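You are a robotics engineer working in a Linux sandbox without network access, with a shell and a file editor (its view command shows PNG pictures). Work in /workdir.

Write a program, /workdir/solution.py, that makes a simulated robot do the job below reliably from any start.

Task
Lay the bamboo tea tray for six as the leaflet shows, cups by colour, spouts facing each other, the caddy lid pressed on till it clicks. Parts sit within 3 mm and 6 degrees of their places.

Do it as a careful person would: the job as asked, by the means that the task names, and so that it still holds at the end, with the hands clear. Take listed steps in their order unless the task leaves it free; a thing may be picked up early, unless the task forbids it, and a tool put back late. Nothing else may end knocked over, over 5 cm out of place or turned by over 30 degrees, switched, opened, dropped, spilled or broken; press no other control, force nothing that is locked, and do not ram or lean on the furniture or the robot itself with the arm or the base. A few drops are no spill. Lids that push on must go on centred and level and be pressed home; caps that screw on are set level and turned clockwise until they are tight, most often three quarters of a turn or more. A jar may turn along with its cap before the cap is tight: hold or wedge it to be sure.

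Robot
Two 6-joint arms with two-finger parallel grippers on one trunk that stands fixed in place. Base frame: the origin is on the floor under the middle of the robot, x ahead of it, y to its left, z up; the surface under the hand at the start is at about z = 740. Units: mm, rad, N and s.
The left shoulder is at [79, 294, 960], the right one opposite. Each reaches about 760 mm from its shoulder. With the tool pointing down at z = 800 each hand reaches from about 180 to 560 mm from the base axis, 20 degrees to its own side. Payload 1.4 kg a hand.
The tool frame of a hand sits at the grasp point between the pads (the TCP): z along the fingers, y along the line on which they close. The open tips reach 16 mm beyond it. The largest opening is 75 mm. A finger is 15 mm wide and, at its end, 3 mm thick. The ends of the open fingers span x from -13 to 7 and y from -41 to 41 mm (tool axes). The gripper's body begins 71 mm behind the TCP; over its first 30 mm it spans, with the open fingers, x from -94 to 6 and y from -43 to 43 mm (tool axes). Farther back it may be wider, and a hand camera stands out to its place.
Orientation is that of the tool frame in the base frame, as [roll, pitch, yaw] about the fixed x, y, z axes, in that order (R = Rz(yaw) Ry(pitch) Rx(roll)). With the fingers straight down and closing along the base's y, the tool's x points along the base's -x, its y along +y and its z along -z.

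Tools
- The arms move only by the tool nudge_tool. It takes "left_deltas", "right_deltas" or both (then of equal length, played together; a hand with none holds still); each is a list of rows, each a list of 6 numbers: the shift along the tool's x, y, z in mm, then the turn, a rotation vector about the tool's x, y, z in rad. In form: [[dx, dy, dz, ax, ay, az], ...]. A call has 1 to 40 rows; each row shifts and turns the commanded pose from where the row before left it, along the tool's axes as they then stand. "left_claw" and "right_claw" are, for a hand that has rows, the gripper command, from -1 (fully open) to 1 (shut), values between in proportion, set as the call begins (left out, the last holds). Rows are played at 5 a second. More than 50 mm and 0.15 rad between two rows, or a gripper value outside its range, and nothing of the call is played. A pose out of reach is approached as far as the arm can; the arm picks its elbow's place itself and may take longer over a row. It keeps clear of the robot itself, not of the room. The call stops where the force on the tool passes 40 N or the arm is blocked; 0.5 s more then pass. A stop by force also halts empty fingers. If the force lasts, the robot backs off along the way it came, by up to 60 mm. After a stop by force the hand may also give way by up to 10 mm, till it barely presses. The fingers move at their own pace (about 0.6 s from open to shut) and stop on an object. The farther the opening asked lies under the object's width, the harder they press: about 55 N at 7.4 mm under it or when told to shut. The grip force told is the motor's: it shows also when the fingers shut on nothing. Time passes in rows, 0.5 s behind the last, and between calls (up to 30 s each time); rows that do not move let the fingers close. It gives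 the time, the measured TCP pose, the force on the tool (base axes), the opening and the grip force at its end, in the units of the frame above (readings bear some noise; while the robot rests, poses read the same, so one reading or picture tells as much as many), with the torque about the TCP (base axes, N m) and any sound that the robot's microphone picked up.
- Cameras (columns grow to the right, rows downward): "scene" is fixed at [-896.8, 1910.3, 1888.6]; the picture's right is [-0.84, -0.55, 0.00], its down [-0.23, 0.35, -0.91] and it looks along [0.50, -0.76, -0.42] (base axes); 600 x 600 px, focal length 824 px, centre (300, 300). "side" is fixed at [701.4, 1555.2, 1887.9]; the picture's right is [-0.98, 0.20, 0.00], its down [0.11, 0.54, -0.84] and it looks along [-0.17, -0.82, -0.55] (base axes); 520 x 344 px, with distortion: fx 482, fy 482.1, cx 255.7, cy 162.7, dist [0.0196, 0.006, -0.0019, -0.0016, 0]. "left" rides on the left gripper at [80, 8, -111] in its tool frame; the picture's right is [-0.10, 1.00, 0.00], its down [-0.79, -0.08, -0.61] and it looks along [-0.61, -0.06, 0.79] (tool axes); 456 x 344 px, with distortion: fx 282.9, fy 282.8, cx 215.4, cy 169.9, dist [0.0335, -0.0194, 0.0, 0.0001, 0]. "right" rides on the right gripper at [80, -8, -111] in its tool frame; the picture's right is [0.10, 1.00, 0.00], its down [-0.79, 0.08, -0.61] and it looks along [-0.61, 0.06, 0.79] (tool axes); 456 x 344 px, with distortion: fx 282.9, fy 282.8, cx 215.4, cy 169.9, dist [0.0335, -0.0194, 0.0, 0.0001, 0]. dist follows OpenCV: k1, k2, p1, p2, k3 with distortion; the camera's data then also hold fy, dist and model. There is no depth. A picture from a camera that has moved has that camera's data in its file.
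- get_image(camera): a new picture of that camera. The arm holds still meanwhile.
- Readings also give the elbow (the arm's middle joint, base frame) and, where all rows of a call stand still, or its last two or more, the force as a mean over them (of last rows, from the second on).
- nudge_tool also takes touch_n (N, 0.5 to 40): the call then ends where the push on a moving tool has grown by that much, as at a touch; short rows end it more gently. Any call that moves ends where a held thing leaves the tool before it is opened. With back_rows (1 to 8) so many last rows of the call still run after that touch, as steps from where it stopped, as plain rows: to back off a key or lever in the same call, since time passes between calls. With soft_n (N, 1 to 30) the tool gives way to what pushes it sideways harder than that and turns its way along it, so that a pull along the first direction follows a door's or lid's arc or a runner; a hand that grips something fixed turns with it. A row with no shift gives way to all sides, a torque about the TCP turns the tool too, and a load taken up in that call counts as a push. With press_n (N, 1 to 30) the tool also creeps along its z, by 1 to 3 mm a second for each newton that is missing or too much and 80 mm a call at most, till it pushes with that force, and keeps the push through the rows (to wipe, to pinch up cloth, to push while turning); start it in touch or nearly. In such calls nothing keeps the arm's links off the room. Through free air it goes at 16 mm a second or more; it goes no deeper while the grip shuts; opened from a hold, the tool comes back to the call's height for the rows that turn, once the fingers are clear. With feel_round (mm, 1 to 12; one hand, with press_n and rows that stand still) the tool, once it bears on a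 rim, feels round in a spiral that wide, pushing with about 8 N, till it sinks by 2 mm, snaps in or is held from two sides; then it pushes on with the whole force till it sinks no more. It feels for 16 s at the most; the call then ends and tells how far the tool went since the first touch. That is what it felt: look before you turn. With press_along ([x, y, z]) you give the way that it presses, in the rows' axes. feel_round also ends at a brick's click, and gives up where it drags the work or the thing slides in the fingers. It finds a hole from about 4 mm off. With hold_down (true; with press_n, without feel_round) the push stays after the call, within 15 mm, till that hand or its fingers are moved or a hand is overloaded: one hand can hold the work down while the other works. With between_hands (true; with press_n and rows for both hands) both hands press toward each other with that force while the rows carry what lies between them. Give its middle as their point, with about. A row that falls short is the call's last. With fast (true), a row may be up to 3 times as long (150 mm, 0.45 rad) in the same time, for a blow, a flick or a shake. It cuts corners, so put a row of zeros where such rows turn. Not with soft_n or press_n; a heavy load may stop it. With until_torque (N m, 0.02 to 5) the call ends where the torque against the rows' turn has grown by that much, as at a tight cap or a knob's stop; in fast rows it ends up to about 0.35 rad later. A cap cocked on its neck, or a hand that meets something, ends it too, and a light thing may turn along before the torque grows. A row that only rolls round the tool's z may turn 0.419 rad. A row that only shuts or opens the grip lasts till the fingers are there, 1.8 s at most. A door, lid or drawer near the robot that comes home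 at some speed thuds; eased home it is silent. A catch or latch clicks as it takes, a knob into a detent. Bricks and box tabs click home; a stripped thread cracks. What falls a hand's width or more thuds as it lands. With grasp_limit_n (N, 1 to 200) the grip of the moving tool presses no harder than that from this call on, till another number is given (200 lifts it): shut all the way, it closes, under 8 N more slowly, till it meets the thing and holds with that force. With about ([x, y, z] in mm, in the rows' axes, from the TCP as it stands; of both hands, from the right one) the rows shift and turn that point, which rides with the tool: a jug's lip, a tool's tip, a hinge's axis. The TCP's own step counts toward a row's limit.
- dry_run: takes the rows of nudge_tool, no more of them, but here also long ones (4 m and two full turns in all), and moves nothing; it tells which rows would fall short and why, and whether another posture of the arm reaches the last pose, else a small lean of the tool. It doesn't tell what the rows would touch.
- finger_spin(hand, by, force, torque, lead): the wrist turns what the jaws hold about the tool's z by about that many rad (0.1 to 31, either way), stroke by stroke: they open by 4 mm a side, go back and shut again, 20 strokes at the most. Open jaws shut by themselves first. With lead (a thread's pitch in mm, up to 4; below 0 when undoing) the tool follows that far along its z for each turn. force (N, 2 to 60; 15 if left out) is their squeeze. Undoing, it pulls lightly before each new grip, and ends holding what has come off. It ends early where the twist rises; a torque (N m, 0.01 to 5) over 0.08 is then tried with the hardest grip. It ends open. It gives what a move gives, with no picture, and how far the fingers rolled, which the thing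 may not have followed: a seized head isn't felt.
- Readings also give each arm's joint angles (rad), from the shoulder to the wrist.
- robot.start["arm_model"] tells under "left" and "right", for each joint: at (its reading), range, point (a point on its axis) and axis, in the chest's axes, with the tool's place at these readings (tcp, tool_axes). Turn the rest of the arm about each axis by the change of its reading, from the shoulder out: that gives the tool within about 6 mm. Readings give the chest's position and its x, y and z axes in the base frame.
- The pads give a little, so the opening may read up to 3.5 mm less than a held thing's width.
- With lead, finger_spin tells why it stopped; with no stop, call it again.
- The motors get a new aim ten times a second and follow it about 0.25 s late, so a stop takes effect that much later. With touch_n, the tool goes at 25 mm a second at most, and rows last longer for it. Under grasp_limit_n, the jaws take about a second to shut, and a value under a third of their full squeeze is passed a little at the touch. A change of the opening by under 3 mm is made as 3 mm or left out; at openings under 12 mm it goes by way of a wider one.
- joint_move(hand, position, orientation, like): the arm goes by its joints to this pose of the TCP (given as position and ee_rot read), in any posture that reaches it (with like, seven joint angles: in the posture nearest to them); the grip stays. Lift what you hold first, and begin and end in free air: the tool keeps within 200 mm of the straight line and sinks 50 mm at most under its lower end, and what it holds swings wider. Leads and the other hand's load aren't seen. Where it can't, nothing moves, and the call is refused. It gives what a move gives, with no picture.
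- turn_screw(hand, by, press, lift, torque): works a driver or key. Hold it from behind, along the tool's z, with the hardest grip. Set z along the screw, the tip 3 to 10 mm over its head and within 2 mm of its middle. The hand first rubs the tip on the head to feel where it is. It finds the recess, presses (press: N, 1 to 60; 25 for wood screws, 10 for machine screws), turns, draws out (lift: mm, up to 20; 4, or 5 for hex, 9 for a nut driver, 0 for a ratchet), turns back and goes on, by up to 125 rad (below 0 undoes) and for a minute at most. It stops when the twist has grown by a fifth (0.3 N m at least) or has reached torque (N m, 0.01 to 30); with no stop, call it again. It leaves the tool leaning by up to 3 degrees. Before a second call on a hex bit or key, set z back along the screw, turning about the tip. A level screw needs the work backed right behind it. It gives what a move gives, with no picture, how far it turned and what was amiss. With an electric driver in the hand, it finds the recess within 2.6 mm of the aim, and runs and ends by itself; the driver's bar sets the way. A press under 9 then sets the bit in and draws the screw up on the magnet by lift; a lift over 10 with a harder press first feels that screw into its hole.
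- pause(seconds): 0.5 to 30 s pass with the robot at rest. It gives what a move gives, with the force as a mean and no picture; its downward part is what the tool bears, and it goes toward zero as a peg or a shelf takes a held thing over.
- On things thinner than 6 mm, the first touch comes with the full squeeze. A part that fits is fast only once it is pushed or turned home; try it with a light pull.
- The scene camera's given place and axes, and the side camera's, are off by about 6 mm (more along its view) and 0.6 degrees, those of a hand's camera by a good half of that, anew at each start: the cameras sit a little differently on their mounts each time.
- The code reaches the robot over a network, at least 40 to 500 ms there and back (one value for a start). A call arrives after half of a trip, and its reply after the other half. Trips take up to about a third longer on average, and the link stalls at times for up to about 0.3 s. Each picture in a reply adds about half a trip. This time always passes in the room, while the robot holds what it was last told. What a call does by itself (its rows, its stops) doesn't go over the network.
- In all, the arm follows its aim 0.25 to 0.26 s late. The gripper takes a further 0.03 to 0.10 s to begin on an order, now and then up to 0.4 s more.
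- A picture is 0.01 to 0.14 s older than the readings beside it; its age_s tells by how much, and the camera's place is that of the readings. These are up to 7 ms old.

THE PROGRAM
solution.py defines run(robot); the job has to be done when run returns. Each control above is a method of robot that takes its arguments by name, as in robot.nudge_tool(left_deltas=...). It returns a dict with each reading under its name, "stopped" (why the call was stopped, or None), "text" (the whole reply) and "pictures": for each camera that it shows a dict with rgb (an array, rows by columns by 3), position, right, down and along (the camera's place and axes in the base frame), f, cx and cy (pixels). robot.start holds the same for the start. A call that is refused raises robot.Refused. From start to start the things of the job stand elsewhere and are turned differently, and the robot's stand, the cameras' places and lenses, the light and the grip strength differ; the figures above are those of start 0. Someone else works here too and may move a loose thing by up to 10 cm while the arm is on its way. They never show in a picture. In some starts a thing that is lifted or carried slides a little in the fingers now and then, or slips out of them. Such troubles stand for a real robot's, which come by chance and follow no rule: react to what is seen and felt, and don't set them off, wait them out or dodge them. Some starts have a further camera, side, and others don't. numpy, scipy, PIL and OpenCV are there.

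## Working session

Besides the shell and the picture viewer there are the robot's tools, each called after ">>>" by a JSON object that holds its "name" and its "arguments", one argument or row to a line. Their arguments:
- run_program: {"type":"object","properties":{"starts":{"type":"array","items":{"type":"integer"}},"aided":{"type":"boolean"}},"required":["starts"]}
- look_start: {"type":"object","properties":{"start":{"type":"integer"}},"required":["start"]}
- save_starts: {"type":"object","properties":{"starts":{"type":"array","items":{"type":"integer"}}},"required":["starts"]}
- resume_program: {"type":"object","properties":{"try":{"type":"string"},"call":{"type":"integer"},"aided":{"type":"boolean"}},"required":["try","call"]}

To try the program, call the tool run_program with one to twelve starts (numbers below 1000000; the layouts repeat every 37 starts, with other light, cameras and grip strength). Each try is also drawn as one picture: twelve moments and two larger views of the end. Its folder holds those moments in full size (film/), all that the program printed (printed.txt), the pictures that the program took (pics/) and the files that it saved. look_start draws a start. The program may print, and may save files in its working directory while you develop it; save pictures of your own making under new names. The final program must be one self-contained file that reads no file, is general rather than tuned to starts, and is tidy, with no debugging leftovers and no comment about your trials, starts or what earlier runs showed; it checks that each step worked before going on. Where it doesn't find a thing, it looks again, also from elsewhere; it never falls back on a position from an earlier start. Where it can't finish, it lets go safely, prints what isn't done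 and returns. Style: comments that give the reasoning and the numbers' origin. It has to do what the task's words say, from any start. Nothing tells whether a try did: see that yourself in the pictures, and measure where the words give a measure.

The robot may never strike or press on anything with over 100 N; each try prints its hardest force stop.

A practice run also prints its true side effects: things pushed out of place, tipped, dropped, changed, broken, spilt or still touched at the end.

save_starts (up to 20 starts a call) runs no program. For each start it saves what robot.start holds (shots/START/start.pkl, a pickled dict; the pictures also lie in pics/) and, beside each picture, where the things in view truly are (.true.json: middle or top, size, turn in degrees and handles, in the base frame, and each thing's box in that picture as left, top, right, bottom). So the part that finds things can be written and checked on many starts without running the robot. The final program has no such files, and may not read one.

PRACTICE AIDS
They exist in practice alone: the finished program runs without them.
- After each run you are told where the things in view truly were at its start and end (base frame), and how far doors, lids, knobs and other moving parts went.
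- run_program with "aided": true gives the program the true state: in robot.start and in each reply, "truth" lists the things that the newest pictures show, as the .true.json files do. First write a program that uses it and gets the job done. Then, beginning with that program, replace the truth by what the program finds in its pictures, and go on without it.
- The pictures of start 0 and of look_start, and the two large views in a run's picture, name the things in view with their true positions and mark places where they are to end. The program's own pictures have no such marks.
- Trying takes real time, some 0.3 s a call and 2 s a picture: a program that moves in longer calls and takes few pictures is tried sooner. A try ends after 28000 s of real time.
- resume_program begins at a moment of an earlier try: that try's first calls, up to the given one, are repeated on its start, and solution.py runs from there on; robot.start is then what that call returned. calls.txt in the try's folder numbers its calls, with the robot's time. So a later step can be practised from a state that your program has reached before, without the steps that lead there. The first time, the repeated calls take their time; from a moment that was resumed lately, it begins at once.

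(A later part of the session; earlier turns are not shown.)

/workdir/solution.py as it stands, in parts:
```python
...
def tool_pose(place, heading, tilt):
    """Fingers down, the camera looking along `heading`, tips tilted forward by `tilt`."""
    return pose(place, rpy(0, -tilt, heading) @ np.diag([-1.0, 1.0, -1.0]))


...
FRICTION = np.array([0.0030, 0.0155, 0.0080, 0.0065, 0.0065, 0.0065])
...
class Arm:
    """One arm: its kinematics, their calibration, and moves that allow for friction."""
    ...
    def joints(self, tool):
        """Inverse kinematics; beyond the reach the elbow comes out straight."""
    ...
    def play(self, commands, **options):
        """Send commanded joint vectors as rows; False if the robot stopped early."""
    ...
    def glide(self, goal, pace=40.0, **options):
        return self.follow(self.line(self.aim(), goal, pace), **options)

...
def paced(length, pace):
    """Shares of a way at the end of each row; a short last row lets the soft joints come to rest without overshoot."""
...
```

```bash
cd /workdir && cat devdrv.py rep.py lib.py mksnap.py build.sh
```

```text
# ---- development driver (not part of the final program) ----
import pickle, traceback, time as _time
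np.set_printoptions(precision=1, suppress=True, linewidth=200)
_LOG = []; _T = {"t": 0.0, "n": 0}; _OUT = []
def say(*a):
    _OUT.append("%6.1f #%d " % (_T["t"], _T["n"]) + " ".join(str(x) for x in a))
def _flush():
    open("dev.txt", "w").write("\n".join(_OUT) + "\n"); pickle.dump(_LOG, open("log.pkl", "wb"))
_print = print
def print(*a):
    say("PRINT", *a); _print("%.0f" % _T["t"], *a)
class _Rob:
    def __init__(s, r): s._r = r; s.start = r.start; s.Refused = r.Refused
    def __getattr__(s, k):
        def f(**kw):
            r = getattr(s._r, k)(**kw); _T["n"] += 1; _T["t"] = r.get("time_s", _T["t"])
            extra = [l for l in r["text"].split("\n") if ":" not in l or l.startswith(("sound", "heard"))]
            if r["stopped"] or (extra and k != "get_image"): say("  REPLY", r["stopped"], extra)
            return r
        return f
def snap(j):
    T = j.room.things if j.room else []
    ix = lambda t: T.index(t) if t in T else None
    return dict(n=_T["n"], t=_T["t"],
        arms=[dict(q=a.q, goal=a.goal, command=a.command, unsure=a.unsure, swing=a.swing, width=a.width, local=a.local_error.copy(), mount=a.mount_error.value.copy(), joint=a.joint_error.value.copy(), colour=a.table_colour, holds=ix(a.holds)) for a in j.arms],
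        things=[(t.name, t.rest, t.error.value.copy(), t.error.spread, t.hand and t.hand.name, bool(t.tray), t.false_alarms) for t in T],
        room={k: v for k, v in vars(j.room).items() if k not in ("tray", "things")} if j.room else None,
        clicked=j.clicked, seats=[ix(s.part) for s in j.seats], grasp=j.grasp and j.grasp._replace(arm=j.grasp.arm.name)._asdict())
def restore(j, s):
    arms = {a.name: a for a in j.arms}; T = []
    for name, rest, val, spread, hand, tray, fa in s["things"]:
        t = Thing(name, Tray() if name == "tray" else HOLDER if name == "holder" else KINDS[name].shape, rest, spread, arms.get(hand), T[0] if tray else None)
        t.error.value = val.copy(); t.false_alarms = fa; T.append(t)
    j.room = Room(T[0]); j.room.things = T; vars(j.room).update(s["room"])
    for a, d in zip(j.arms, s["arms"]):
        a.q, a.width, a.local_error, a.table_colour = d["q"], d["width"], np.r_[d["local"], 0, 0, 0][:9], d["colour"]
        if "lead" in d: a.start_afresh(); a.command = a.forward(a.q + d["lead"])
        else: a.goal, a.command, a.unsure, a.swing = d["goal"], d["command"], d["unsure"], d["swing"]
        a.mount_error.value, a.joint_error.value = d["mount"], d["joint"]; a.holds = None if d["holds"] is None else T[d["holds"]]
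    for seat, i in zip(j.seats, s["seats"]): seat.part = None if i is None else T[i]
    j.clicked = s.get("clicked", False)
    if s["grasp"]: j.grasp = Move(**s["grasp"])._replace(arm=arms[s["grasp"]["arm"]])
def _wrap(cls, name, before=None, after=None):
    old = getattr(cls, name)
    def f(self, *a, **k):
        c = before(self, *a, **k) if before else None
        r = old(self, *a, **k)
        if after: after(self, r, c, *a, **k)
        return r
    setattr(cls, name, f)
def _lb(j, arm, focus=None):
    e = dict(kind="look", arm=arm.name, focus=j.room.things.index(focus) if focus else None, before=snap(j)); _LOG.append(e)
    return e, arm.tool(), focus and focus.pose(), arm.holds and inverse(arm.tool()) @ arm.holds.pose()
def _la(j, pic, c, arm, focus=None):
    e, tool, f0, h0 = c; e["after"] = snap(j); S = j.room.things
    txt = "  look tool%s" % (arm.tool() - tool)[:3, 3]
    if focus: txt += " focus%s sup %d/%d" % ((focus.pose() - f0)[:3, 3], *support([pic], focus, S))
    if arm.holds:
        h = inverse(arm.tool()) @ arm.holds.pose()
        txt += " held%s%s sup %d/%d" % ((h - h0)[:3, 3], np.degrees(turn_of(h[:3, :3] @ h0[:3, :3].T)), *support([pic], arm.holds, S))
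        if _T.get("seat"):
            o = arm.holds.pose(); g = _T["seat"].pose(j.room.tray); d = (o - g)[:3, 3] @ rot([0, 0, arm.q[0]])
            txt += " | over seat(rad,tan,z)%s lean %.1f" % (d - _T["seat"].depth * UP, np.degrees(lean_of(o)))
    say(txt, "tray %d/%d" % support([pic], S[0], S), [t.name for t in j.doubted] or "")
_wrap(Watcher, "look", _lb, _la)
def _pa(j, r, c, seat, later):
    p, m = r; _T["seat"] = seat if m.spot is None else None
    say("PLAN", p.name, p.pose()[:3, 3], m.arm.name, "cost %.1f tilt %.2f" % (m.cost, TILTS[m.tilt]), "" if m.spot is None else "via %s" % m.spot[:3, 3])
_wrap(Job, "plan", None, _pa)
def _fb(j, seat, later):
    _LOG.append(dict(kind="fill", seat=j.seats.index(seat), before=snap(j))); _flush()
_wrap(Job, "fill", _fb)
_wrap(Arm, "grip", None, lambda a, r, c, w, **k: say("  grip", round(w), "->", a.width, "force", a.force))
def _ca(a, r, c, goals, touching=False, **k):
    e = (apply(a.tool(), a.foot()) - apply(a.aim(), a.foot())) @ rot([0, 0, a.q[0]])
    say("  move", len(goals), "err", e, "turn %.0f" % (1000 * np.linalg.norm(turn_of(a.tool()[:3, :3] @ a.aim()[:3, :3].T))), "touch %s" % a.force if touching else "")
_wrap(Arm, "follow", None, _ca)
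def _sa(j, r, c, arm, part, seat):
    o = inverse(seat.pose(j.room.tray)) @ part.pose()
    say("SITS", part.name, r, o[:3, 3], "nominal %.1f" % flat_distance(part.pose(), seat.nominal(j.room.tray)), "lean %.1f" % np.degrees(lean_of(o)), "yaw %.1f" % np.degrees(yaw_of(o)) if part.shape.tubes else "", "dips", _T.get("dips"))
_wrap(Handler, "sits", None, _sa)
_wrap(Handler, "dip", lambda j, *a: _T.update(dips=_T.get("dips", 0) + 1))
_wrap(Handler, "bring_over", lambda j, *a: _T.update(dips=0), lambda j, r, c, *a: say("  run-up", 1000 * r[[0, 2]], "q", 100 * a[0].q))
_wrap(Handler, "sink", None, lambda j, r, c, *a: say("  sink %.1f" % r))
_wrap(Arm, "push", None, lambda a, r, c, p, f: say("  push", f, a.force))
_wrap(Handler, "press", None, lambda j, r, c, *a: say("PRESS", r))
_wrap(Watcher, "survey", None, lambda j, r, c: say("SURVEY", r, j.room and (j.missing(), j.room.tray.pose()[:2, 3], round(np.degrees(yaw_of(j.room.tray.pose()))))))
_wrap(Watcher, "search", lambda j, w: say("SEARCH", w, [t.name for t in j.doubted], j.missing()), lambda j, r, c, w: say("SEARCHED", j.missing()))
def run(robot):
    try:
        j = Job(_Rob(robot))
        DEV(j)
    except Exception:
        say(traceback.format_exc()); _print(traceback.format_exc()[-600:])
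    _flush()
def DEV(j): j.do()
# development: rebuild a job's state at a logged look
from lib import *
_src=open('/workdir/devdrv.py').read();exec(_src[_src.index('def snap(j)'):_src.index('def _wrap(')]);_T={'n':0,'t':0}
class Run:
    def __init__(s,name):
        s.dir=glob.glob(f'/workdir/runs/{name}')[0];s.L=pickle.load(open(s.dir+'/log.pkl','rb'))
        s.looks={e['after']['n']:e for e in s.L if e['kind']=='look' and 'after' in e}
        calls=[int(l.split()[0]) for l in open(s.dir+'/calls.txt') if 'get_image' in l]
        fs=sorted((f for f in glob.glob(s.dir+'/pics/*.json') if '/000_' not in f and 'true' not in f),key=lambda f:int(os.path.basename(f).split('_')[0]))
        s.files=dict(zip(calls,fs))
    def data(s,n):
        d=json.load(open(s.files[n]));d['rgb']=np.ascontiguousarray(cv2.imread(s.files[n][:-4]+'png')[:,:,::-1]);return d
    def job(s,n,when='after'):
        j=Job(FakeRobot());e=s.looks[n];restore(j,pickle.loads(pickle.dumps(e[when])));a=j.arms[e['arm']=='right']
        j.picture=lambda arm:Picture(arm,s.data(n));p=j.picture(a);p.slack.value=a.local_error.copy()
        return j,a,p,(None if e['focus'] is None else j.room.things[e['focus']])
    def show(s,n,k=1.0,**kw):
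        j,a,p,f=s.job(n);im=draw(p,j.room.things,j.room.things,k=k,**kw);cv2.putText(im,str(n),(4,14),0,.5,(255,255,0),1);return im
# development: load src/*.py into one namespace, plus drawing helpers
import glob,pickle,json,time,os,sys
for _f in sorted(glob.glob('/workdir/src/*.py')): exec(compile(open(_f).read(),_f,'exec'))
np.set_printoptions(precision=2,suppress=True,linewidth=190)
class FakeRobot:
    def __init__(s): s.start=pickle.load(open('/workdir/shots/0/start.pkl','rb'))
def mkarms():
    r=FakeRobot();return {h:Arm(r,h) for h in('left','right')}
def told_q(a,d):
    u,_,vt=np.linalg.svd(np.array([d['right'],d['down'],d['along']]).T)
    return a.joints(pose(d['position'],u@vt)@inverse(a.told_mount))
def load_survey(path):
    L=pickle.load(open(path,'rb'));arms=mkarms();P=[]
    for l in L:
        a=arms[l['h']];a.width=l['w']
        if 'q' in l: a.q=l['q']-np.eye(6)[0]*(BACKLASH*np.sign(l['lead'][0]) if '/008' in path else 0)
        else: a.q=told_q(a,l['pic'])
        p=Picture(a,l['pic']);p.log=l;P.append(p)
    return arms,P
def truth(s):
    seen={}
    for f in glob.glob(f'/workdir/shots/{s%37}/pics/*.true.json'):
        for t in json.load(open(f))['things']: seen[(t['name'],tuple(t['centre']))]=t
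    return list(seen.values())
def draw(p,things,scene=(),k=1,around=None,w=110,gamma=.75,size=None,mask=False):
    rgb=p.rgb
    if mask: rgb=np.where(p.free[...,None]>0,rgb,rgb//2+np.array([0,0,60],'u1'))
    if around is not None:
        tool=p.tool();c=apply(inverse(p.camera())@around.pose(tool),around.shape.middle);x,y=p.project(c)
        w=w or 2.15*around.shape.ball*283/c[2]
        k=(size/w) if size else k
        M=np.array([[-k,0,k*(x+w/2)],[0,-k,k*(y+w/2)]]);sh=(size or int(w*k),)*2
    else:
        H,W=rgb.shape[:2];M=np.array([[-k,0,k*(W-1)],[0,-k,k*(H-1)]],float);sh=(int(W*k),int(H*k))
    im=cv2.warpAffine((255*(rgb/255.)**gamma).astype('u1'),M,sh,flags=cv2.INTER_CUBIC)
    for t in things:
        _,px,_=p.outline(t,scene)
        for u in px@M[:,:2].T+M[:,2]:
            if np.all(abs(u)<3000): cv2.circle(im,tuple(np.round(u*8).astype(int).tolist()),7,(0,255,255),-1,cv2.LINE_AA,3)
    return im
def sheet(ims,n,name='/workdir/v/a.png'):
    ims=list(ims)
    while len(ims)%n: ims.append(ims[0]*0)
    cv2.imwrite(name,np.vstack([np.hstack(ims[i:i+n]) for i in range(0,len(ims),n)])[:,:,::-1])
SV=[1,2,5,6,11,12,13,16,17,20,21,23]
def ray(p,uv):
    xy=(np.array(uv,float)-p.centre)/p.focal;x=xy.copy();k=p.distortion
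    for _ in range(4): r2=(x**2).sum(-1,keepdims=True);x=xy/(1+k[0]*r2+k[1]*r2*r2)
    C=p.camera();d=C[:3,:3]@np.r_[x,1];return C[:3,3],d/np.linalg.norm(d)
def tri(obs):
    A=0;b=0
    for p,uv in obs:
        o,d=ray(p,uv);M=np.eye(3)-np.outer(d,d);A=A+M;b=b+M@o
    return np.linalg.solve(A,b)
def sideview(p,T,half=40,top=80,k=4,axis=None,prof=None):
    C=p.camera();d=T[:3,3]-C[:3,3];up=T[:3,2]
    e=np.cross(d,up) if axis is None else axis;e/=np.linalg.norm(e)
    rs=np.arange(-half,half,1/k);zs=np.arange(top,-10,-1/k)
    X=T[:3,3]+rs[None,:,None]*e+zs[:,None,None]*up
    im=p.colours(p.project(apply(inverse(C),X)),p.rgb);im=(255*(im/255.)**.7).astype('u1')
    for r in range(-half//10*10,half,10):
        for z in range(0,top,10): cv2.circle(im,(int((r+half)*k),int((top-z)*k)),2 if r==0 or z==0 else 1,(0,255,255),-1)
    if prof is not None:
        for sg in(1,-1): cv2.polylines(im,[np.int32(np.c_[(sg*prof[:,0]+half)*k,(top-prof[:,1])*k]*8)],False,(255,255,0),1,cv2.LINE_AA,3)
    return im
def plot(series,w=420,h=260,title='',lines=True):
    """series: list of (x,y,colour)"""
    im=np.full((h,w,3),255,'u1');X=np.concatenate([s[0] for s in series]);Y=np.concatenate([s[1] for s in series])
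    x0,x1,y0,y1=X.min(),X.max(),Y.min(),Y.max();f=lambda x,y:np.c_[(np.asarray(x)-x0)/(x1-x0+1e-9)*(w-50)+40,h-20-(np.asarray(y)-y0)/(y1-y0+1e-9)*(h-40)].astype(np.int32)
    if y0<0<y1: cv2.polylines(im,[f([x0,x1],[0,0])],False,(190,190,190))
    for x,y,c in series:
        if lines: cv2.polylines(im,[f(x,y)],False,c,1,cv2.LINE_AA)
        for u in f(x,y): cv2.circle(im,tuple(u.tolist()),2,c,-1)
    for t,u in(('%.3g'%y1,(0,24)),('%.3g'%y0,(0,h-20)),('%.3g'%x0,(35,h-4)),('%.3g'%x1,(w-45,h-4)),(title,(70,12))): cv2.putText(im,t,u,0,.42,(0,0,0),1,cv2.LINE_AA)
    return im
# mksnap.py run look_n|fill:seat [extra.py]  -> snap.py (embeds the snapshot)
import sys,pickle,base64,zlib
L=pickle.load(open(f'/workdir/runs/{sys.argv[1]}/log.pkl','rb'))
if sys.argv[2].startswith('fill:'): s=[e['before'] for e in L if e['kind']=='fill' and e['seat']==int(sys.argv[2][5:])][0]
else: s=[e['after'] for e in L if e['kind']=='look' and 'after' in e and e['after']['n']==int(sys.argv[2])][0]
print('call',s['n'])
open('/workdir/snap.py','w').write('import base64,zlib\nSNAP=pickle.loads(zlib.decompress(base64.b64decode(%r)))\n_T["n"]=SNAP["n"]\n'%base64.b64encode(zlib.compress(pickle.dumps(s)))+''.join(open(f).read() for f in sys.argv[3:]))
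#!/bin/bash
# build.sh [extra.py]: development build; build.sh final: the plain program
cd /workdir
if [ "$1" = final ]; then cat src/*.py > solution.py; else cat src/*.py devdrv.py $1 > solution.py; fi
python3 -m py_compile solution.py && wc -l solution.py
```

```bash
cd /workdir && ls runs/015_start0 runs/015_start0/film | head -40; for s in 0 1 2 3 4 5 6 7; do echo "== $s"; grep -E "PRINT" runs/015_start$s/dev.txt | sed 's/Trying again, as//' | awk '{$1="";$2="";$3=""; print}' | sort | uniq -c | sort -rn | head -12; done
```

```text
runs/015_start0:
calls.txt
dev.txt
film
film.png
log.pkl
pics
printed.txt
solution.py

runs/015_start0/film:
00_0s.png
01_55s.png
02_142s.png
03_203s.png
04_313s.png
05_486s.png
06_744s.png
07_966s.png
08_1196s.png
09_1397s.png
10_1723s.png
11_2032s.png
== 0
      9    the stand is not where it was.
      8    the stand does not go into its seat.
      2    the stand has swung in the fingers.
      2    The stand does not sit; trying again.
      1    there is no free way.
      1    the stand has been moved.
      1    the pitcher is not where it was.
      1    the blue cup has swung in the fingers.
      1    The tray is laid.
      1    The teapot lid does not sit; trying again.
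== 1
     14    the stand can't be brought to its seat.
      5    The teapot lid does not sit; trying again.
      4    the stand is not where it was.
      3    the stand has swung in the fingers.
      3    the stand does not go into its seat.
      3    The stand does not sit; trying again.
      2    the stand slipped out of the fingers.
      1    the tray is not where it was.
      1    the teapot lid slipped out of the fingers.
      1    the infuser is not where it was.
      1    the green cup is not where it was.
      1    The tray is laid.
== 2
     15    no brush can be found.
      9    the stand is not where it was.
      9    the pitcher can't be brought to its seat.
      8    the stand can't be brought to its seat.
      7    no pitcher can be found.
      6    the stand has swung in the fingers.
      4    the stand does not go into its seat.
      4    the pitcher is not where it was.
      3    the brush is not where it was.
      2    the tray is not where it was.
      2    The stand does not sit; trying again.
      1    the strainer is not where it was.
== 3
     15    no brush can be found.
      3    the brush is not where it was.
      2    the stand is not where it was.
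      2    the stand has swung in the fingers.
      1    the teapot lid has swung in the fingers.
      1    the strainer is not where it was.
      1    the stand does not go into its seat.
      1    the right arm was stopped.
      1    the left arm was stopped.
      1    the caddy lid has swung in the fingers.
      1    a finger has met something.
      1    The strainer does not sit; trying again.
== 4
     16    the stand can't be brought to its seat.
     15    no brush can be found.
      3    the stand has swung in the fingers.
      3    the green cup is not where it was.
      3    the brush is not where it was.
      2    the stand is not where it was.
      2    the stand does not go into its seat.
      2    the right arm was stopped.
      1    the tray is not where it was.
      1    the strainer is not where it was.
      1    the left arm was stopped.
      1    the infuser is not where it was.
== 5
     15    no brush can be found.
      3    the brush is not where it was.
      2    the stand is not where it was.
      1    the stand does not go into its seat.
      1    the left arm was stopped.
      1    Not done: brush.
== 6
      1    the stand is not where it was.
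      1    a finger has met something.
      1    The tray is laid.
== 7
      3    the stand has swung in the fingers.
      2    the stand is not where it was.
      1    the white cup slipped out of the fingers.
      1    the tray is not where it was.
      1    the stand does not go into its seat.
      1    the caddy lid has swung in the fingers.
      1    the blue cup has swung in the fingers.
      1    a finger has met something.
      1    The tray is laid.
```

```bash
cd /workdir && awk '/PLAN brush/{f=1} f{print; n++} n>42{exit}' runs/015_start5/dev.txt | cut -c1-190; echo; awk '/PLAN brush/{f=1} f{print; n++} n>36{exit}' runs/015_start3/dev.txt | cut -c1-190
```

```text
 333.5 #184 PLAN brush [504.5 229.8 745.3] left cost 2.7 tilt 0.70 
 336.8 #185   move 9 err [ 2.7 -3.   1.9] turn 13 
 339.9 #186   move 11 err [0.4 3.1 1.6] turn 15 
 339.9 #187   look tool[0.2 0.4 0.3] focus[-0.1 -0.1  0.1] sup 60/75 tray 0/0 
 341.7 #188   move 3 err [0.6 0.8 1.1] turn 1 
 343.4 #189   move 5 err [-2.  -0.6  0.5] turn 4 
 344.5 #190   move 2 err [-1.7 -0.5 -0.8] turn 4 
 346.3 #191   grip 0 -> 17.8 force [-1.3  0.4 -0.1]
 348.4 #192   move 7 err [-1.7 -1.2 -1.3] turn 10 
 352.8 #193   move 18 err [-0.2  1.   0.8] turn 8 
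 352.8 #194   look tool[ 0.4 -1.6  0.8] held[-1.4  1.3 -0.9][-0.6 -1.7  0.5] sup 53/71 | over seat(rad,tan,z)[ 1.9  1.7 74. ] lean 1.7 tray 6/7 
 355.3 #195   move 5 err [1.2 2.4 1.4] turn 5 
 355.3 #196   look tool[-0.   0.5  0.4] held[ 0.2  0.  -0.2][-0.   0.1  0. ] sup 50/70 | over seat(rad,tan,z)[ 0.2 -6.5 21.6] lean 0.5 tray 60/106 
 355.3 #196   run-up [15.  0.] q [-97.8 113.   71.   60.8  -1.2  -3. ]
 358.8 #197   move 9 err [ 7.3 -4.   6.4] turn 26 touch [-1.1  0.9  3. ]
 358.8 #198   look tool[0.9 0.6 1. ] held[-0.   0.1 -0.1][-0.1  0.6  0.1] sup 51/71 | over seat(rad,tan,z)[ 7.2 -2.8  0.5] lean 0.8 tray 53/106 
 362.5 #199   move 10 err [ 1.3 -4.1  7.5] turn 16 touch [ 0.  -0.3  2.4]
 362.5 #200   look tool[-0.7  0.  -0. ] held[ 0.4 -0.  -0.3][ 0.1  0.3 -0.1] sup 50/71 | over seat(rad,tan,z)[ 0.5 -4.6  0.4] lean 0.3 tray 64/117 
 366.4 #201   move 11 err [ 0.3 -3.   6.6] turn 17 touch [-1.4  2.5  2.6]
 366.4 #202   look tool[ 0.2 -0.4  0.1] held[ 1.3 -0.4 -1.7][  0.7 -11.4  -0.4] sup 43/57 | over seat(rad,tan,z)[-1.5 -3.5  0.2] lean 11.3 tray 63/115 
 370.6 #203   move 11 err [-3.   0.  -0.6] turn 6 touch [-1.1  0.8 -0.5]
 370.6 #204   look tool[-0.2  1.  -1.2] held[-0.1 -0.2 -0. ][ 0.1 -0.4 -0.1] sup 47/65 | over seat(rad,tan,z)[-36.1   0.4 -14.1] lean 0.3 tray 85/157 
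 373.9 #205   REPLY stopped in row 10 (left hand): the arm was blocked (hand on something outside); the commanded pose is now the measured one []
 373.9 #205   move 9 err [0. 0. 0.] turn 0 touch [0.4 0.9 5.6]
 374.8 #206   grip 0 -> 14.8 force [-0.3  1.8  2.5]
 374.8 #206 PRINT Trying again, as the left arm was stopped.
 374.8 #206 PLAN brush [ 338.9 -105.7  738.5] left cost 1.9 tilt 0.70 via [319.4 -59.4 762. ]
 386.2 #207   move 7 err [ -6.5  -2.2 -13.7] turn 57 
 386.2 #208   look tool[ 0.4 -0.   0.2] held[-0.  0.  0.][-0.  0.  0.] sup 13/59 tray 188/262 ['brush']
 386.2 #208 PRINT Trying again, as the brush is not where it was.
 386.2 #208 SEARCH ['brush'] ['brush'] {}
 386.2 #208 SEARCHED {}
 386.2 #208 PLAN brush [314.3 -55.5 834.5] left cost 1.9 tilt 0.70 via [319.6 -59.1 762. ]
 398.4 #209   move 1 err [ 0.3 -0.5  2.6] turn 3 
 398.4 #210   look tool[-0.  -0.2 -0.5] held[0. 0. 0.][-0.  0. -0.] sup 12/59 tray 188/245 ['brush']
 398.4 #210 PRINT Trying again, as the brush is not where it was.
 398.4 #210 SEARCH ['brush'] ['brush'] {}
 398.4 #210 SEARCHED {}
 398.4 #210 PLAN brush [319.3 -59.8 850.1] left cost 1.9 tilt 0.70 via [319.6 -58.8 762. ]
 407.4 #211   move 1 err [0.7 0.7 0.8] turn 5 
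 407.4 #212   look tool[ 0.5  0.1 -0.1] held[ 0. -0.  0.][ 0. -0. -0.] sup 13/59 tray 187/243 
 410.5 #213   move 6 err [-0.2  3.1  1.2] turn 6 
 410.5 #214   look tool[-1.3  0.9  0.2] held[ 0. -0.  0.][ 0. -0.  0.] sup 10/59 tray 235/328 

 459.8 #247 PLAN brush [551.9 288.4 744.9] left cost 2.0 tilt 0.60 
 463.9 #248   move 13 err [ 2.5 -2.5  0.5] turn 7 
 466.9 #249   move 11 err [1.8 3.1 0.6] turn 11 
 466.9 #250   look tool[ 0.1 -0.4  0.5] focus[ 0.2 -0.2  0.1] sup 59/80 tray 12/13 
 469.0 #251   move 3 err [-0.5  2.3 -0.8] turn 8 
 470.8 #252   move 5 err [ 0.8 -0.8 -0.3] turn 4 
 471.9 #253   move 2 err [-0.5 -1.  -1.1] turn 3 
 473.7 #254   grip 0 -> 17.6 force [-0.6 -0.2  0.3]
 475.9 #255   move 7 err [ 0.5 -0.7 -0.8] turn 4 
 480.1 #256   move 17 err [5.  1.2 2.1] turn 15 
 480.1 #257   look tool[-0.6 -0.6  0.6] held[-2.   1.3  0.1][-0.7 -0.3  0.5] sup 42/67 | over seat(rad,tan,z)[ 6.5  1.7 64.5] lean 1.4 tray 35/46 
 482.7 #258   move 4 err [-4.2  1.8 -9.5] turn 19 
 482.7 #259   look tool[1.5 0.9 0.5] held[ 0.3  0.  -0.2][ 0.   0.2 -0. ] sup 45/67 | over seat(rad,tan,z)[-4.6 -5.7 11. ] lean 1.0 tray 74/114 
 482.7 #259   run-up [15.  0.] q [-74.2 106.4  84.7  60.1  -2.9   3.9]
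 486.0 #260   move 9 err [ 3.7 -3.6  6. ] turn 23 touch [ 1.  -1.7  3.5]
 486.0 #261   look tool[-0.1 -1.   0.6] held[ 0.8 -0.4 -2.3][ 0.2 -1.4 -0.1] sup 43/61 | over seat(rad,tan,z)[ 2.4 -4.7  1. ] lean 3.1 tray 69/117 
 489.4 #262   move 10 err [ 0.5 -2.9  7.1] turn 19 touch [ 0.3 -0.6  2.7]
 489.4 #263   look tool[-0.1  0.5 -0. ] held[ 2.   0.2 -2.8][-0.7  0.   0.5] sup 40/57 | over seat(rad,tan,z)[-3.1 -2.   1.3] lean 1.3 tray 74/119 
 493.2 #264   move 10 err [2.9 0.9 6.6] turn 24 touch [ 1.7 -1.6  2.1]
 493.2 #265   look tool[-0.   0.1  0.2] held[ 1.3 -0.7 -0.3][ 1.5 -8.7 -0.8] sup 31/56 | over seat(rad,tan,z)[ 1.3  0.  -0.7] lean 9.8 tray 62/104 
 497.2 #266   move 11 err [-4.3 -1.4  3.5] turn 12 touch [-1.1  1.8  1. ]
 497.2 #267   look tool[-1.4  0.7 -0.8] held[ 1.3 -0.1 -0.8][ 0.9  1.2 -0.4] sup 41/61 | over seat(rad,tan,z)[-36.2  -1.6  -9.3] lean 1.6 tray 93/167 
 501.1 #268   move 11 err [-0.6 -0.9  4.8] turn 16 touch [-0.7 -0.4  1. ]
 501.1 #269   look tool[-0.8  0.7 -0.5] held[-0.   0.1 -0. ][-0.1 -0.1  0.1] sup 40/61 | over seat(rad,tan,z)[-27.4  -0.8  -7.1] lean 0.5 tray 98/153 
 504.6 #270   REPLY stopped in row 10 (left hand): the force on the tool passed its limit at 49 N (the readings are from after the stop); the commanded pose is now the measured one []
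 504.6 #270   move 9 err [0. 0. 0.] turn 0 touch [-1.2  1.6  4. ]
 505.5 #271   grip 0 -> 16.0 force [-1.5  2.   3.3]
 505.5 #271 PRINT Trying again, as the left arm was stopped.
 505.5 #271 PLAN brush [407.7 -10.2 738.9] left cost 1.8 tilt 0.60 via [417.8 -40.  762. ]
 516.5 #272   move 9 err [ -8.3   1.1 -16.5] turn 55 
 516.5 #273   look tool[ 2.  -1.1 -0.4] held[-0. -0.  0.][ 0.  0. -0.] sup 9/57 tray 129/201 ['brush']
 516.5 #273 PRINT Trying again, as the brush is not where it was.
 516.5 #273 SEARCH ['brush'] ['brush'] {}
 516.5 #273 SEARCHED {}
 516.5 #273 PLAN brush [414.6 -34.6 831.1] left cost 1.8 tilt 0.60 via [417.5 -39.5 762. ]
 526.3 #274   move 1 err [2.  0.3 3. ] turn 10 
 526.3 #275   look tool[0.3 0.2 0.3] held[0. 0. 0.][ 0. -0. -0.] sup 8/57 tray 119/166 ['brush']
```

```bash
cd /workdir && awk '/PLAN stand/{f=1} f{print; n++} n>75{exit}' runs/015_start0/dev.txt | cut -c1-175
```

```text
 450.4 #250 PLAN stand [491.3 197.6 740.1] left cost 0.5 tilt 0.20 
 459.8 #251   move 16 err [0.9 0.9 1.3] turn 8 
 459.8 #252   look tool[-0.3  1.  -1.3] focus[ 0.3 -0.4  0. ] sup 90/113 tray 33/43 
 461.7 #253   move 3 err [ 0.4  2.1 -1.1] turn 9 
 463.0 #254   move 3 err [0.3 0.5 0.2] turn 7 
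 464.1 #255   move 2 err [-1.1  0.3 -1. ] turn 7 
 465.9 #256   grip 0 -> 55.1 force [0.1 0.9 1.9]
 467.9 #257   move 7 err [-0.6 -0.4 -0.3] turn 4 
 470.4 #258   move 8 err [ 2.3 -1.  -0.4] turn 7 
 470.4 #259   look tool[-1.2 -0.1 -0.4] held[ 0.1 -0.3  0. ][ 0.9 -0.2 -0.2] sup 73/112 | over seat(rad,tan,z)[ 1.4 -2.1 85.1] lean 1.1 tray 178/250 
 470.4 #259 PRINT Trying again, as the stand has swung in the fingers.
 470.4 #259 PLAN stand [399.4  82.5 847.1] left cost 0.2 tilt 0.20 
 473.8 #260   move 5 err [-1.4 -1.6 -0.3] turn 7 
 473.8 #261   look tool[-0.  -0.4  0.1] held[-0.1 -0.1  0.2][ 0.1 -0.  -0. ] sup 72/112 | over seat(rad,tan,z)[-1.3 -1.9 85.6] lean 0.3 tray 148/208 
 476.5 #262   move 6 err [-2.1  0.8 -0.2] turn 7 
 476.5 #263   look tool[-0.1  1.4 -0.9] held[-0.1 -0.1  0.2][-0.1 -0.1  0. ] sup 70/112 | over seat(rad,tan,z)[-2.5 -3.9 19.5] lean 0.5 tray 105/157 
 476.5 #263   run-up [15.   4.3] q [-59.5  59.4 175.3  57.1   6.8 -23.9]
 479.8 #264   move 9 err [ 0.7 -1.9  4.8] turn 9 touch [ 0.3 -0.4  1.7]
 479.8 #265   look tool[-0.1  0.4  0.1] held[-0.3  0.1  0.4][ 0.1 -0.1 -0. ] sup 69/112 | over seat(rad,tan,z)[ 0.5 -1.4 -2.3] lean 1.1 tray 95/128 
 481.6 #266   move 1 err [ 1.4 -1.4  7.1] turn 12 touch [-1.3  0.2  6.2]
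 482.5 #267   move 1 err [ 1.5 -1.5  9.3] turn 14 touch [-1.3  0.2  6.7]
 482.5 #267   sink 1.2
 484.0 #268   grip 67 -> 67.1 force [0.4 0.2 0.2]
 486.2 #269   move 7 err [-1.6  0.7 -0.2] turn 2 
 486.2 #270   look tool[ 0.  -0.4 -0. ] focus[-1.6  0.9  0. ] sup 94/118 tray 98/139 
 486.2 #270 SITS stand True [ 0.9 -0.8 -0. ] nominal 1.2 lean 0.0  dips 1
 486.2 #270 PLAN stand [ 489.9 -218.4  740.2] right cost 0.6 tilt 0.20 
 494.1 #271   move 14 err [1.7 1.6 0.4] turn 4 
 497.4 #272   move 12 err [-0.8 -1.7  0.2] turn 4 
 497.4 #273   look tool[-1.1 -0.  -0.7] focus[-0.3 -0.4 -0.1] sup 87/116 tray 29/56 
 499.5 #274   move 3 err [-1.3 -0.5 -0.1] turn 7 
 500.8 #275   move 3 err [-0.1 -0.4 -0. ] turn 6 
 501.9 #276   move 2 err [-0.6 -0.1 -1.3] turn 6 
 503.7 #277   grip 0 -> 55.1 force [-0.5 -0.6 -0.4]
 505.8 #278   move 7 err [-0.6  0.3 -2.1] turn 12 
 509.2 #279   move 13 err [ 0.1 -2.3 -0.9] turn 16 
 509.2 #280   look tool[-0.4 -0.6  0.1] held[-1.2  0.1 -0.5][-0.2 -0.4  0. ] sup 68/112 | over seat(rad,tan,z)[ 0.2 -2.4 86. ] lean 0.4 tray 165/208 
 512.2 #281   move 6 err [3.5 1.9 2. ] turn 8 
 512.2 #282   look tool[-0.4 -0.3 -0.5] held[-0.2 -0.   0.2][ 0.  -0.2 -0. ] sup 79/112 | over seat(rad,tan,z)[ 3.4 -4.7 22.3] lean 0.8 tray 163/232 
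 512.2 #282   run-up [15.  4.] q [ 70.3  76.9 145.   71.2   9.3 -31.1]
 515.3 #283   move 9 err [ 2.1 -2.3  6.4] turn 5 touch [-0.3 -0.7  5.4]
 515.3 #284   look tool[-0.3  0.1  0.1] held[-0.  -0.1 -0. ][ 0.4 -0.3 -0.1] sup 74/112 | over seat(rad,tan,z)[ 1.9 -2.1 -0.2] lean 1.3 tray 120/180 
 518.8 #285   move 11 err [ 0.2 -1.2  5.5] turn 7 touch [-1.4 -0.5  2. ]
 518.8 #286   look tool[ 0.1  0.1 -0. ] held[-3.2  0.3  1.3][0.2 7.3 0.1] sup 81/115 | over seat(rad,tan,z)[ 3.5  0.1 -1.9] lean 5.9 tray 130/198 
 522.4 #287   move 11 err [ 2.2 -1.4  7.1] turn 11 touch [-0.6  0.2  3.7]
 522.4 #288   look tool[-0.3 -0.6 -0.2] held[-2.6  0.6  3.8][ 0.4  4.5 -0.2] sup 84/119 | over seat(rad,tan,z)[ 5.1 -0.  -2.8] lean 4.2 tray 181/266 
 526.0 #289   move 11 err [-0.9 -1.4  5.4] turn 7 touch [-1.3 -0.7  3.9]
 526.0 #290   look tool[ 0.3  0.1 -0.3] held[-1.3  0.1  2. ][-0.6  2.9  0.3] sup 89/126 | over seat(rad,tan,z)[ 1.1 -0.9 -3. ] lean 2.6 tray 207/280 
 527.5 #291   move 1 err [-0.  -1.2  8.3] turn 9 touch [-1.7 -1.9  5.2]
 527.5 #291   sink 1.8
 528.6 #292   grip 67 -> 67.1 force [-1.8 -1.7  4.7]
 530.8 #293   move 7 err [-0.8 -0.9  0.5] turn 7 
 530.8 #294   look tool[ 0.3 -0.3 -0.2] focus[ -2.5 -10.2   1.1] sup 74/125 tray 177/240 
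 530.8 #294 SITS stand False [9.  0.1 1.1] nominal 9.0 lean 5.9  dips 4
 530.8 #294 PRINT The stand does not sit; trying again.
 530.8 #294 PLAN stand [ 291.6 -222.4  740. ] right cost 0.3 tilt 0.10 
 540.0 #295   move 14 err [-0.9  2.6 -0.6] turn 14 
 540.0 #296   look tool[-3.  -0.7 -1.5] focus[ 1.2  0.6 -0.1] sup 88/115 tray 78/91 
 542.1 #297   move 3 err [-2.2  1.3 -1.3] turn 12 
 543.6 #298   move 3 err [2.1 1.3 0.7] turn 11 
 544.7 #299   move 2 err [ 0.4 -0.   0.4] turn 10 
 546.5 #300   grip 0 -> 53.6 force [-0.4  0.4  2.5]
 548.6 #301   move 7 err [ 0.4 -0.6  0.1] turn 9 
 551.8 #302   move 12 err [-1.9 -0.8  0.6] turn 2 
 551.8 #303   look tool[ 0.  -0.5  0.2] held[-2.5  0.   0.6][-0.1 -0.7  0. ] sup 76/112 | over seat(rad,tan,z)[ 1.2 -0.9 86.4] lean 0.7 tray 145/177 
 554.5 #304   move 6 err [1.1 2.1 0.5] turn 9 
 554.5 #305   look tool[-0.7 -0.3 -0.4] held[ 0.2  0.  -0.4][-0.5  0.   0. ] sup 75/112 | over seat(rad,tan,z)[ 0.  -4.5 20.8] lean 0.9 tray 143/197 
 554.5 #305   run-up [15.   1.3] q [ 71.   85.5 129.1  88.5   7.6 -31. ]
 558.0 #306   move 9 err [ 3.4 -3.2 21. ] turn 18 touch [-0.8  0.2  9.2]
 558.0 #307   look tool[-0.1  0.1  1.1] held[ 0.3 -0.1 -0.3][ 0.4  0.9 -0. ] sup 68/111 | over seat(rad,tan,z)[ 3.1 -3.3 15.5] lean 1.0 tray 131/186 
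 561.5 #308   move 10 err [ 0.1 -1.1 21. ] turn 13 touch [ 1.2  1.1 12.4]
 561.5 #309   look tool[ 0.3 -0.1 -0. ] held[-0.1 -0.   0.2][ 0.3  0.3 -0. ] sup 74/112 | over seat(rad,tan,z)[ 0.4 -1.4 14. ] lean 0.7 tray 138/193 
 563.5 #310   move 2 err [ 0.9 -0.9 25.4] turn 19 touch [ 0.9  0.2 13.8]
 563.5 #310   sink 19.2
 566.5 #311   move 11 err [-0.6 -1.4 20.7] turn 18 touch [-0.8  0.  10.1]
 566.5 #312   look tool[-0.4  0.1 -0. ] held[ 0.3 -0.1 -0.2][ 0.3  1.4 -0. ] sup 77/112 | over seat(rad,tan,z)[-1.1 -1.2 14. ] lean 1.2 tray 141/195 
```

```bash
cd /workdir && ls runs; for r in 009_start0 010_start0 011_start1 013_start0; do echo "=== $r"; wc -l runs/$r/calls.txt; awk '/^def run\(robot\)/{c++} {a[NR]=$0} END{for(i=NR-32;i<=NR;i++) print a[i]}' runs/$r/solution.py | cut -c1-200; done
```

```text
002_start1
004_start0
005_start0
006_start0
007_start0
007_start3
008_start1
008_start11
008_start12
008_start13
008_start16
008_start17
008_start2
008_start20
008_start21
008_start23
008_start5
008_start6
009_start0
009_start2
010_start0
010_start5
011_start1
012_start0
012_start1
013_start0
013_start5
013_start6
014_start0
015_start0
015_start1
015_start2
015_start3
015_start4
015_start5
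015_start6
015_start7
=== 009_start0
115 runs/009_start0/calls.txt
                return True
            self.glide([goal], pace=15)
        return False

    def grip(self, width, rows=2, **options):
        """Set the fingers' opening with the arm's command at rest."""
        command = self.q + self.lead
        self.play([command] * rows, command, claw=claw_for(width), **options)
        self.lead = command - self.q


def claw_for(width):
    return float(np.clip(1 - 2 * width / OPENING, -1, 1))


import pickle
def run(robot):
    arms=[Arm(robot,'left'),Arm(robot,'right')];log=[]
    def park(a): return tool_pose((270,330*a.sign,950),0,0.1)
    arms[1].glide([park(arms[1])]);a=arms[0]
    def snap(tag):
        r=robot.get_image(camera=a.name);log.append(dict(h=a.name,pic=r['pictures'][a.name],w=a.width,q=a.q,lead=a.lead,tag=tag))
    for (x,y,z),hd,t in (((300,140,965),-0.55,0.05),((340,-30,900),-0.25,0.3),((440,130,920),-1.3,0.1)):
        a.glide([tool_pose((x,y,z),hd,t)]);snap('sv')
    g=tool_pose((440,0,850),-0.67,0.2);a.glide([g]);snap('go');q0=a.joints(g)
    for j,st in((0,.0025),(4,.005),(5,.006),(3,.005)):
        for k in (1,2,3,4,3,2,1,0,-1,-2,-3,-4,-3,-2,-1,0)[::1 if j==0 else 2]:
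            a.follow([a.forward(q0+np.eye(6)[j]*st*k)]);snap('j%d'%j)
    for dz in (20,-20,-40,-20,-40,-30,0):
        a.glide([shifted(g,UP*dz)],pace=10);snap('z')
    for dy,pace in ((60,40),(-60,40),(60,10),(-60,10)):
        a.glide([shifted(g,[.6*dy,.8*dy,0])]);a.glide([g],pace=pace);snap('big')
    pickle.dump(log,open('log.pkl','wb'))
=== 010_start0
392 runs/010_start0/calls.txt
        return False

    def grip(self, width, rows=2, **options):
        """Set the fingers' opening with the arm's command at rest."""
        command = self.q + self.lead
        self.play([command] * rows, command, claw=claw_for(width), **options)
        self.lead = command - self.q


def claw_for(width):
    return float(np.clip(1 - 2 * width / OPENING, -1, 1))


import pickle
def run(robot):
    arms=[Arm(robot,'left'),Arm(robot,'right')];log=[];rng=np.random.default_rng(1)
    def park(a): return tool_pose((270,330*a.sign,950),0,0.1)
    a=arms[0];cmd=[a.q.copy()]
    arms[1].glide([park(arms[1])])
    def go(q,n,tag):
        c=cmd[0];a.play([c+(q-c)*(i+1)/n for i in range(n)],c);cmd[0]=q.copy();log.append(dict(tag=tag,cmd=q.copy(),q=a.q,f=a.force,n=n))
    for g in(tool_pose((440,0,900),-0.67,0.2),):
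        q0=a.joints(g);go(q0,8,'big')
        for j in range(6):
            for k in list(range(1,9))+list(range(7,-9,-1))+list(range(-7,1)): go(q0+np.eye(6)[j]*FRICTION[j]*k*.3,1,'r%d'%j)
        for n in(1,4):
            for i in range(25): go(q0+FRICTION*rng.uniform(-2.5,2.5,6),n,'x%d'%n)
    for i in range(40):
        g=tool_pose((rng.uniform(330,560),rng.uniform(-100,250),rng.uniform(880,930)),-.4+rng.normal()*.2,rng.uniform(.3,.6))
        if not a.reaches(g): continue
        go(a.joints(g),8,'big')
        for dz in(-25,-10,25): g=shifted(g,UP*dz);go(a.joints(g),3,'z') if a.reaches(g) else 0
    pickle.dump(log,open('log.pkl','wb'))
=== 011_start1
36 runs/011_start1/calls.txt

    def grip(self, width, rows=2, **options):
        """Set the fingers' opening with the arm's command at rest."""
        command = self.q + self.lead
        self.play([command] * rows, command, claw=claw_for(width), **options)
        self.lead = command - self.q


def claw_for(width):
    return float(np.clip(1 - 2 * width / OPENING, -1, 1))




def run(robot):
    arm = Arm(robot, "left")
    start = arm.forward(arm.q)
    out = open("dry.txt", "w")
    def rows(tools):
        last, r = start, []
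        for t in tools:
            s = inverse(last) @ t
            r.append([*s[:3, 3].tolist(), *turn_of(s[:3, :3]).tolist()]); last = t
        return r
    for tilt, heading, z in ((0, 0, 765), (0.4, 0, 765), (0, -1.2, 765), (0, 0, 850), (0.4, 0, 830), (0.8, 0, 850)):
        for y in (40, 120, 200, 300, 400, 500):
            xs = list(range(420, 90, -10))
            try:
                t = robot.dry_run(left_deltas=rows([tool_pose((420, y, 900), heading, tilt)] + [tool_pose((x, y, z), heading, tilt) for x in xs]))["text"]
            except robot.Refused as e:
                t = "REFUSED " + str(e)
            mine = [x for x in xs if not arm.reaches(tool_pose((x, y, z), heading, tilt))]
            out.write(f"tilt {tilt} head {heading} z {z} y {y} mine {mine[:1]}: {t}\n")
=== 013_start0
202 runs/013_start0/calls.txt
def paced(length, pace):
    """Shares of a way at the end of each row; a short last row lets the soft joints come to rest without overshoot."""
    rows = 1 + int(length / pace)
    shares = [(row + 1) / rows for row in range(rows)]
    if length / rows > 8:
        shares.insert(-1, 1 - 0.2 / rows)
    return shares


def claw_for(width):
    return float(np.clip(1 - 2 * width / OPENING, -1, 1))


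import pickle
def run(robot):
    arms=[Arm(robot,'left'),Arm(robot,'right')];log=[];rng=np.random.default_rng(1)
    a=arms[0];cmd=[a.q.copy()];raw={}
    arms[1].glide(arms[1].park)
    old=a.take_reading
    def tr(r,c): raw.update(j=np.array(r['left_joint angles']),t=r['time_s']);old(r,None)
    a.take_reading=tr
    def go(qs,tag):
        a.play(qs,cmd[0]);cmd[0]=qs[-1].copy();log.append(dict(tag=tag,cmd=cmd[0],q=a.q,f=a.force,**raw))
    E=np.eye(6)
    for k,g in enumerate((tool_pose((480,70,850),-0.5,0.2),tool_pose((310,90,850),-0.5,0.1),tool_pose((520,-120,880),-0.7,0.6))):
        q0=a.joints(g);c=cmd[0];go([c+(q0-c)*s for s in paced(400,40)],('big',k))
        for A,sh in((.02,[1]),(.035,[1]),(.035,[.5,1]),(.06,[.5,1]),(.06,[.5,.85,1]),(.06,[.25,.5,.75,1])):
            for i in range(9):
                q=q0+rng.uniform(-.003,.003)*E[0]+rng.uniform(-.003,.003)*E[2];w=-(E[0]*.7+E[2])*A
                go([q+w,q+w]+[q+w*(1-s) for s in sh],('fine',k,A,len(sh)))
        for i in range(6):
            go([q+E[1]*.02,q+E[1]*.045],('down',k));go([q+E[1]*.02,q-E[1]*.005],('up',k))
    pickle.dump(log,open('log.pkl','wb'))
```

```bash
cd /workdir && cp -r src src_ctx5
cat > ex16.py <<'E'

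import pickle
def run(robot):
    arms=[Arm(robot,'left'),Arm(robot,'right')];log=[];rng=np.random.default_rng(int(abs(robot.start['left_position'][0])*10))
    a=arms[0];cmd=[a.q.copy()];raw={}
    arms[1].glide(arms[1].park)
    old=a.take_reading
    def tr(r,c): raw.update(j=np.array(r['left_joint angles']),t=r['time_s']);old(r,None)
    a.take_reading=tr
    def go(qs,tag):
        ok=a.play(qs,cmd[0][0]);cmd[0]=qs[-1].copy();log.append(dict(tag=tag,rows=np.array(qs),q=a.q,f=a.force,ok=ok,**raw))
    def wait(s,tag):
        tr(robot.pause(seconds=s),None);log.append(dict(tag=tag,rows=np.array([cmd[0]]),q=a.q,f=a.force,wait=s,**raw))
    F=FRICTION*[1,1,-1.2,-1,1,1]
    G=(tool_pose((480,70,870),-0.5,0.2),tool_pose((310,90,870),-0.5,0.1),tool_pose((520,-120,880),-0.7,0.6))
    k=int(rng.integers(3));g=G[k]
    q0=a.joints(g);c=cmd[0];go([c+(q0-c)*s for s in paced(400,40)],('big',k))
    for sg in(1,-1):
        go([q0-4*sg*F]*2,('pre',));go([q0-2*sg*F,q0-sg*F,q0],('creep',sg))
        for s in(.5,1,2,4,8): wait(s,('creep',sg))
    S=dict(a=[2,-1.8,1.6,-1.4,1.2,-1,0],b=[3,-2.6,2.2,-1.9,1.6,-1.3,0],c=[1.6,1.6,-1.3,-1.3,1.1,1.1,-.9,-.9,0],d=[2.5,-2.5,2,-2,1.7,-1.7,1.4,-1.4,1.1,-1.1,0],e=[2,-2,1.5,0])
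    for name,sched in S.items():
        for i in range(7):
            go([q0+F*rng.uniform(-3,3,6)],('pre',));q=q0+F*rng.uniform(-.5,.5,6)
            go([q+F*s for s in sched],('dither',name))
            if i>4: wait(2,('after',name))
    pickle.dump(log,open('log.pkl','wb'))
E
cat src/10*.py src/20*.py src/30*.py src/35*.py ex16.py > solution.py; python3 -m py_compile solution.py
```

```text
(no output)
```

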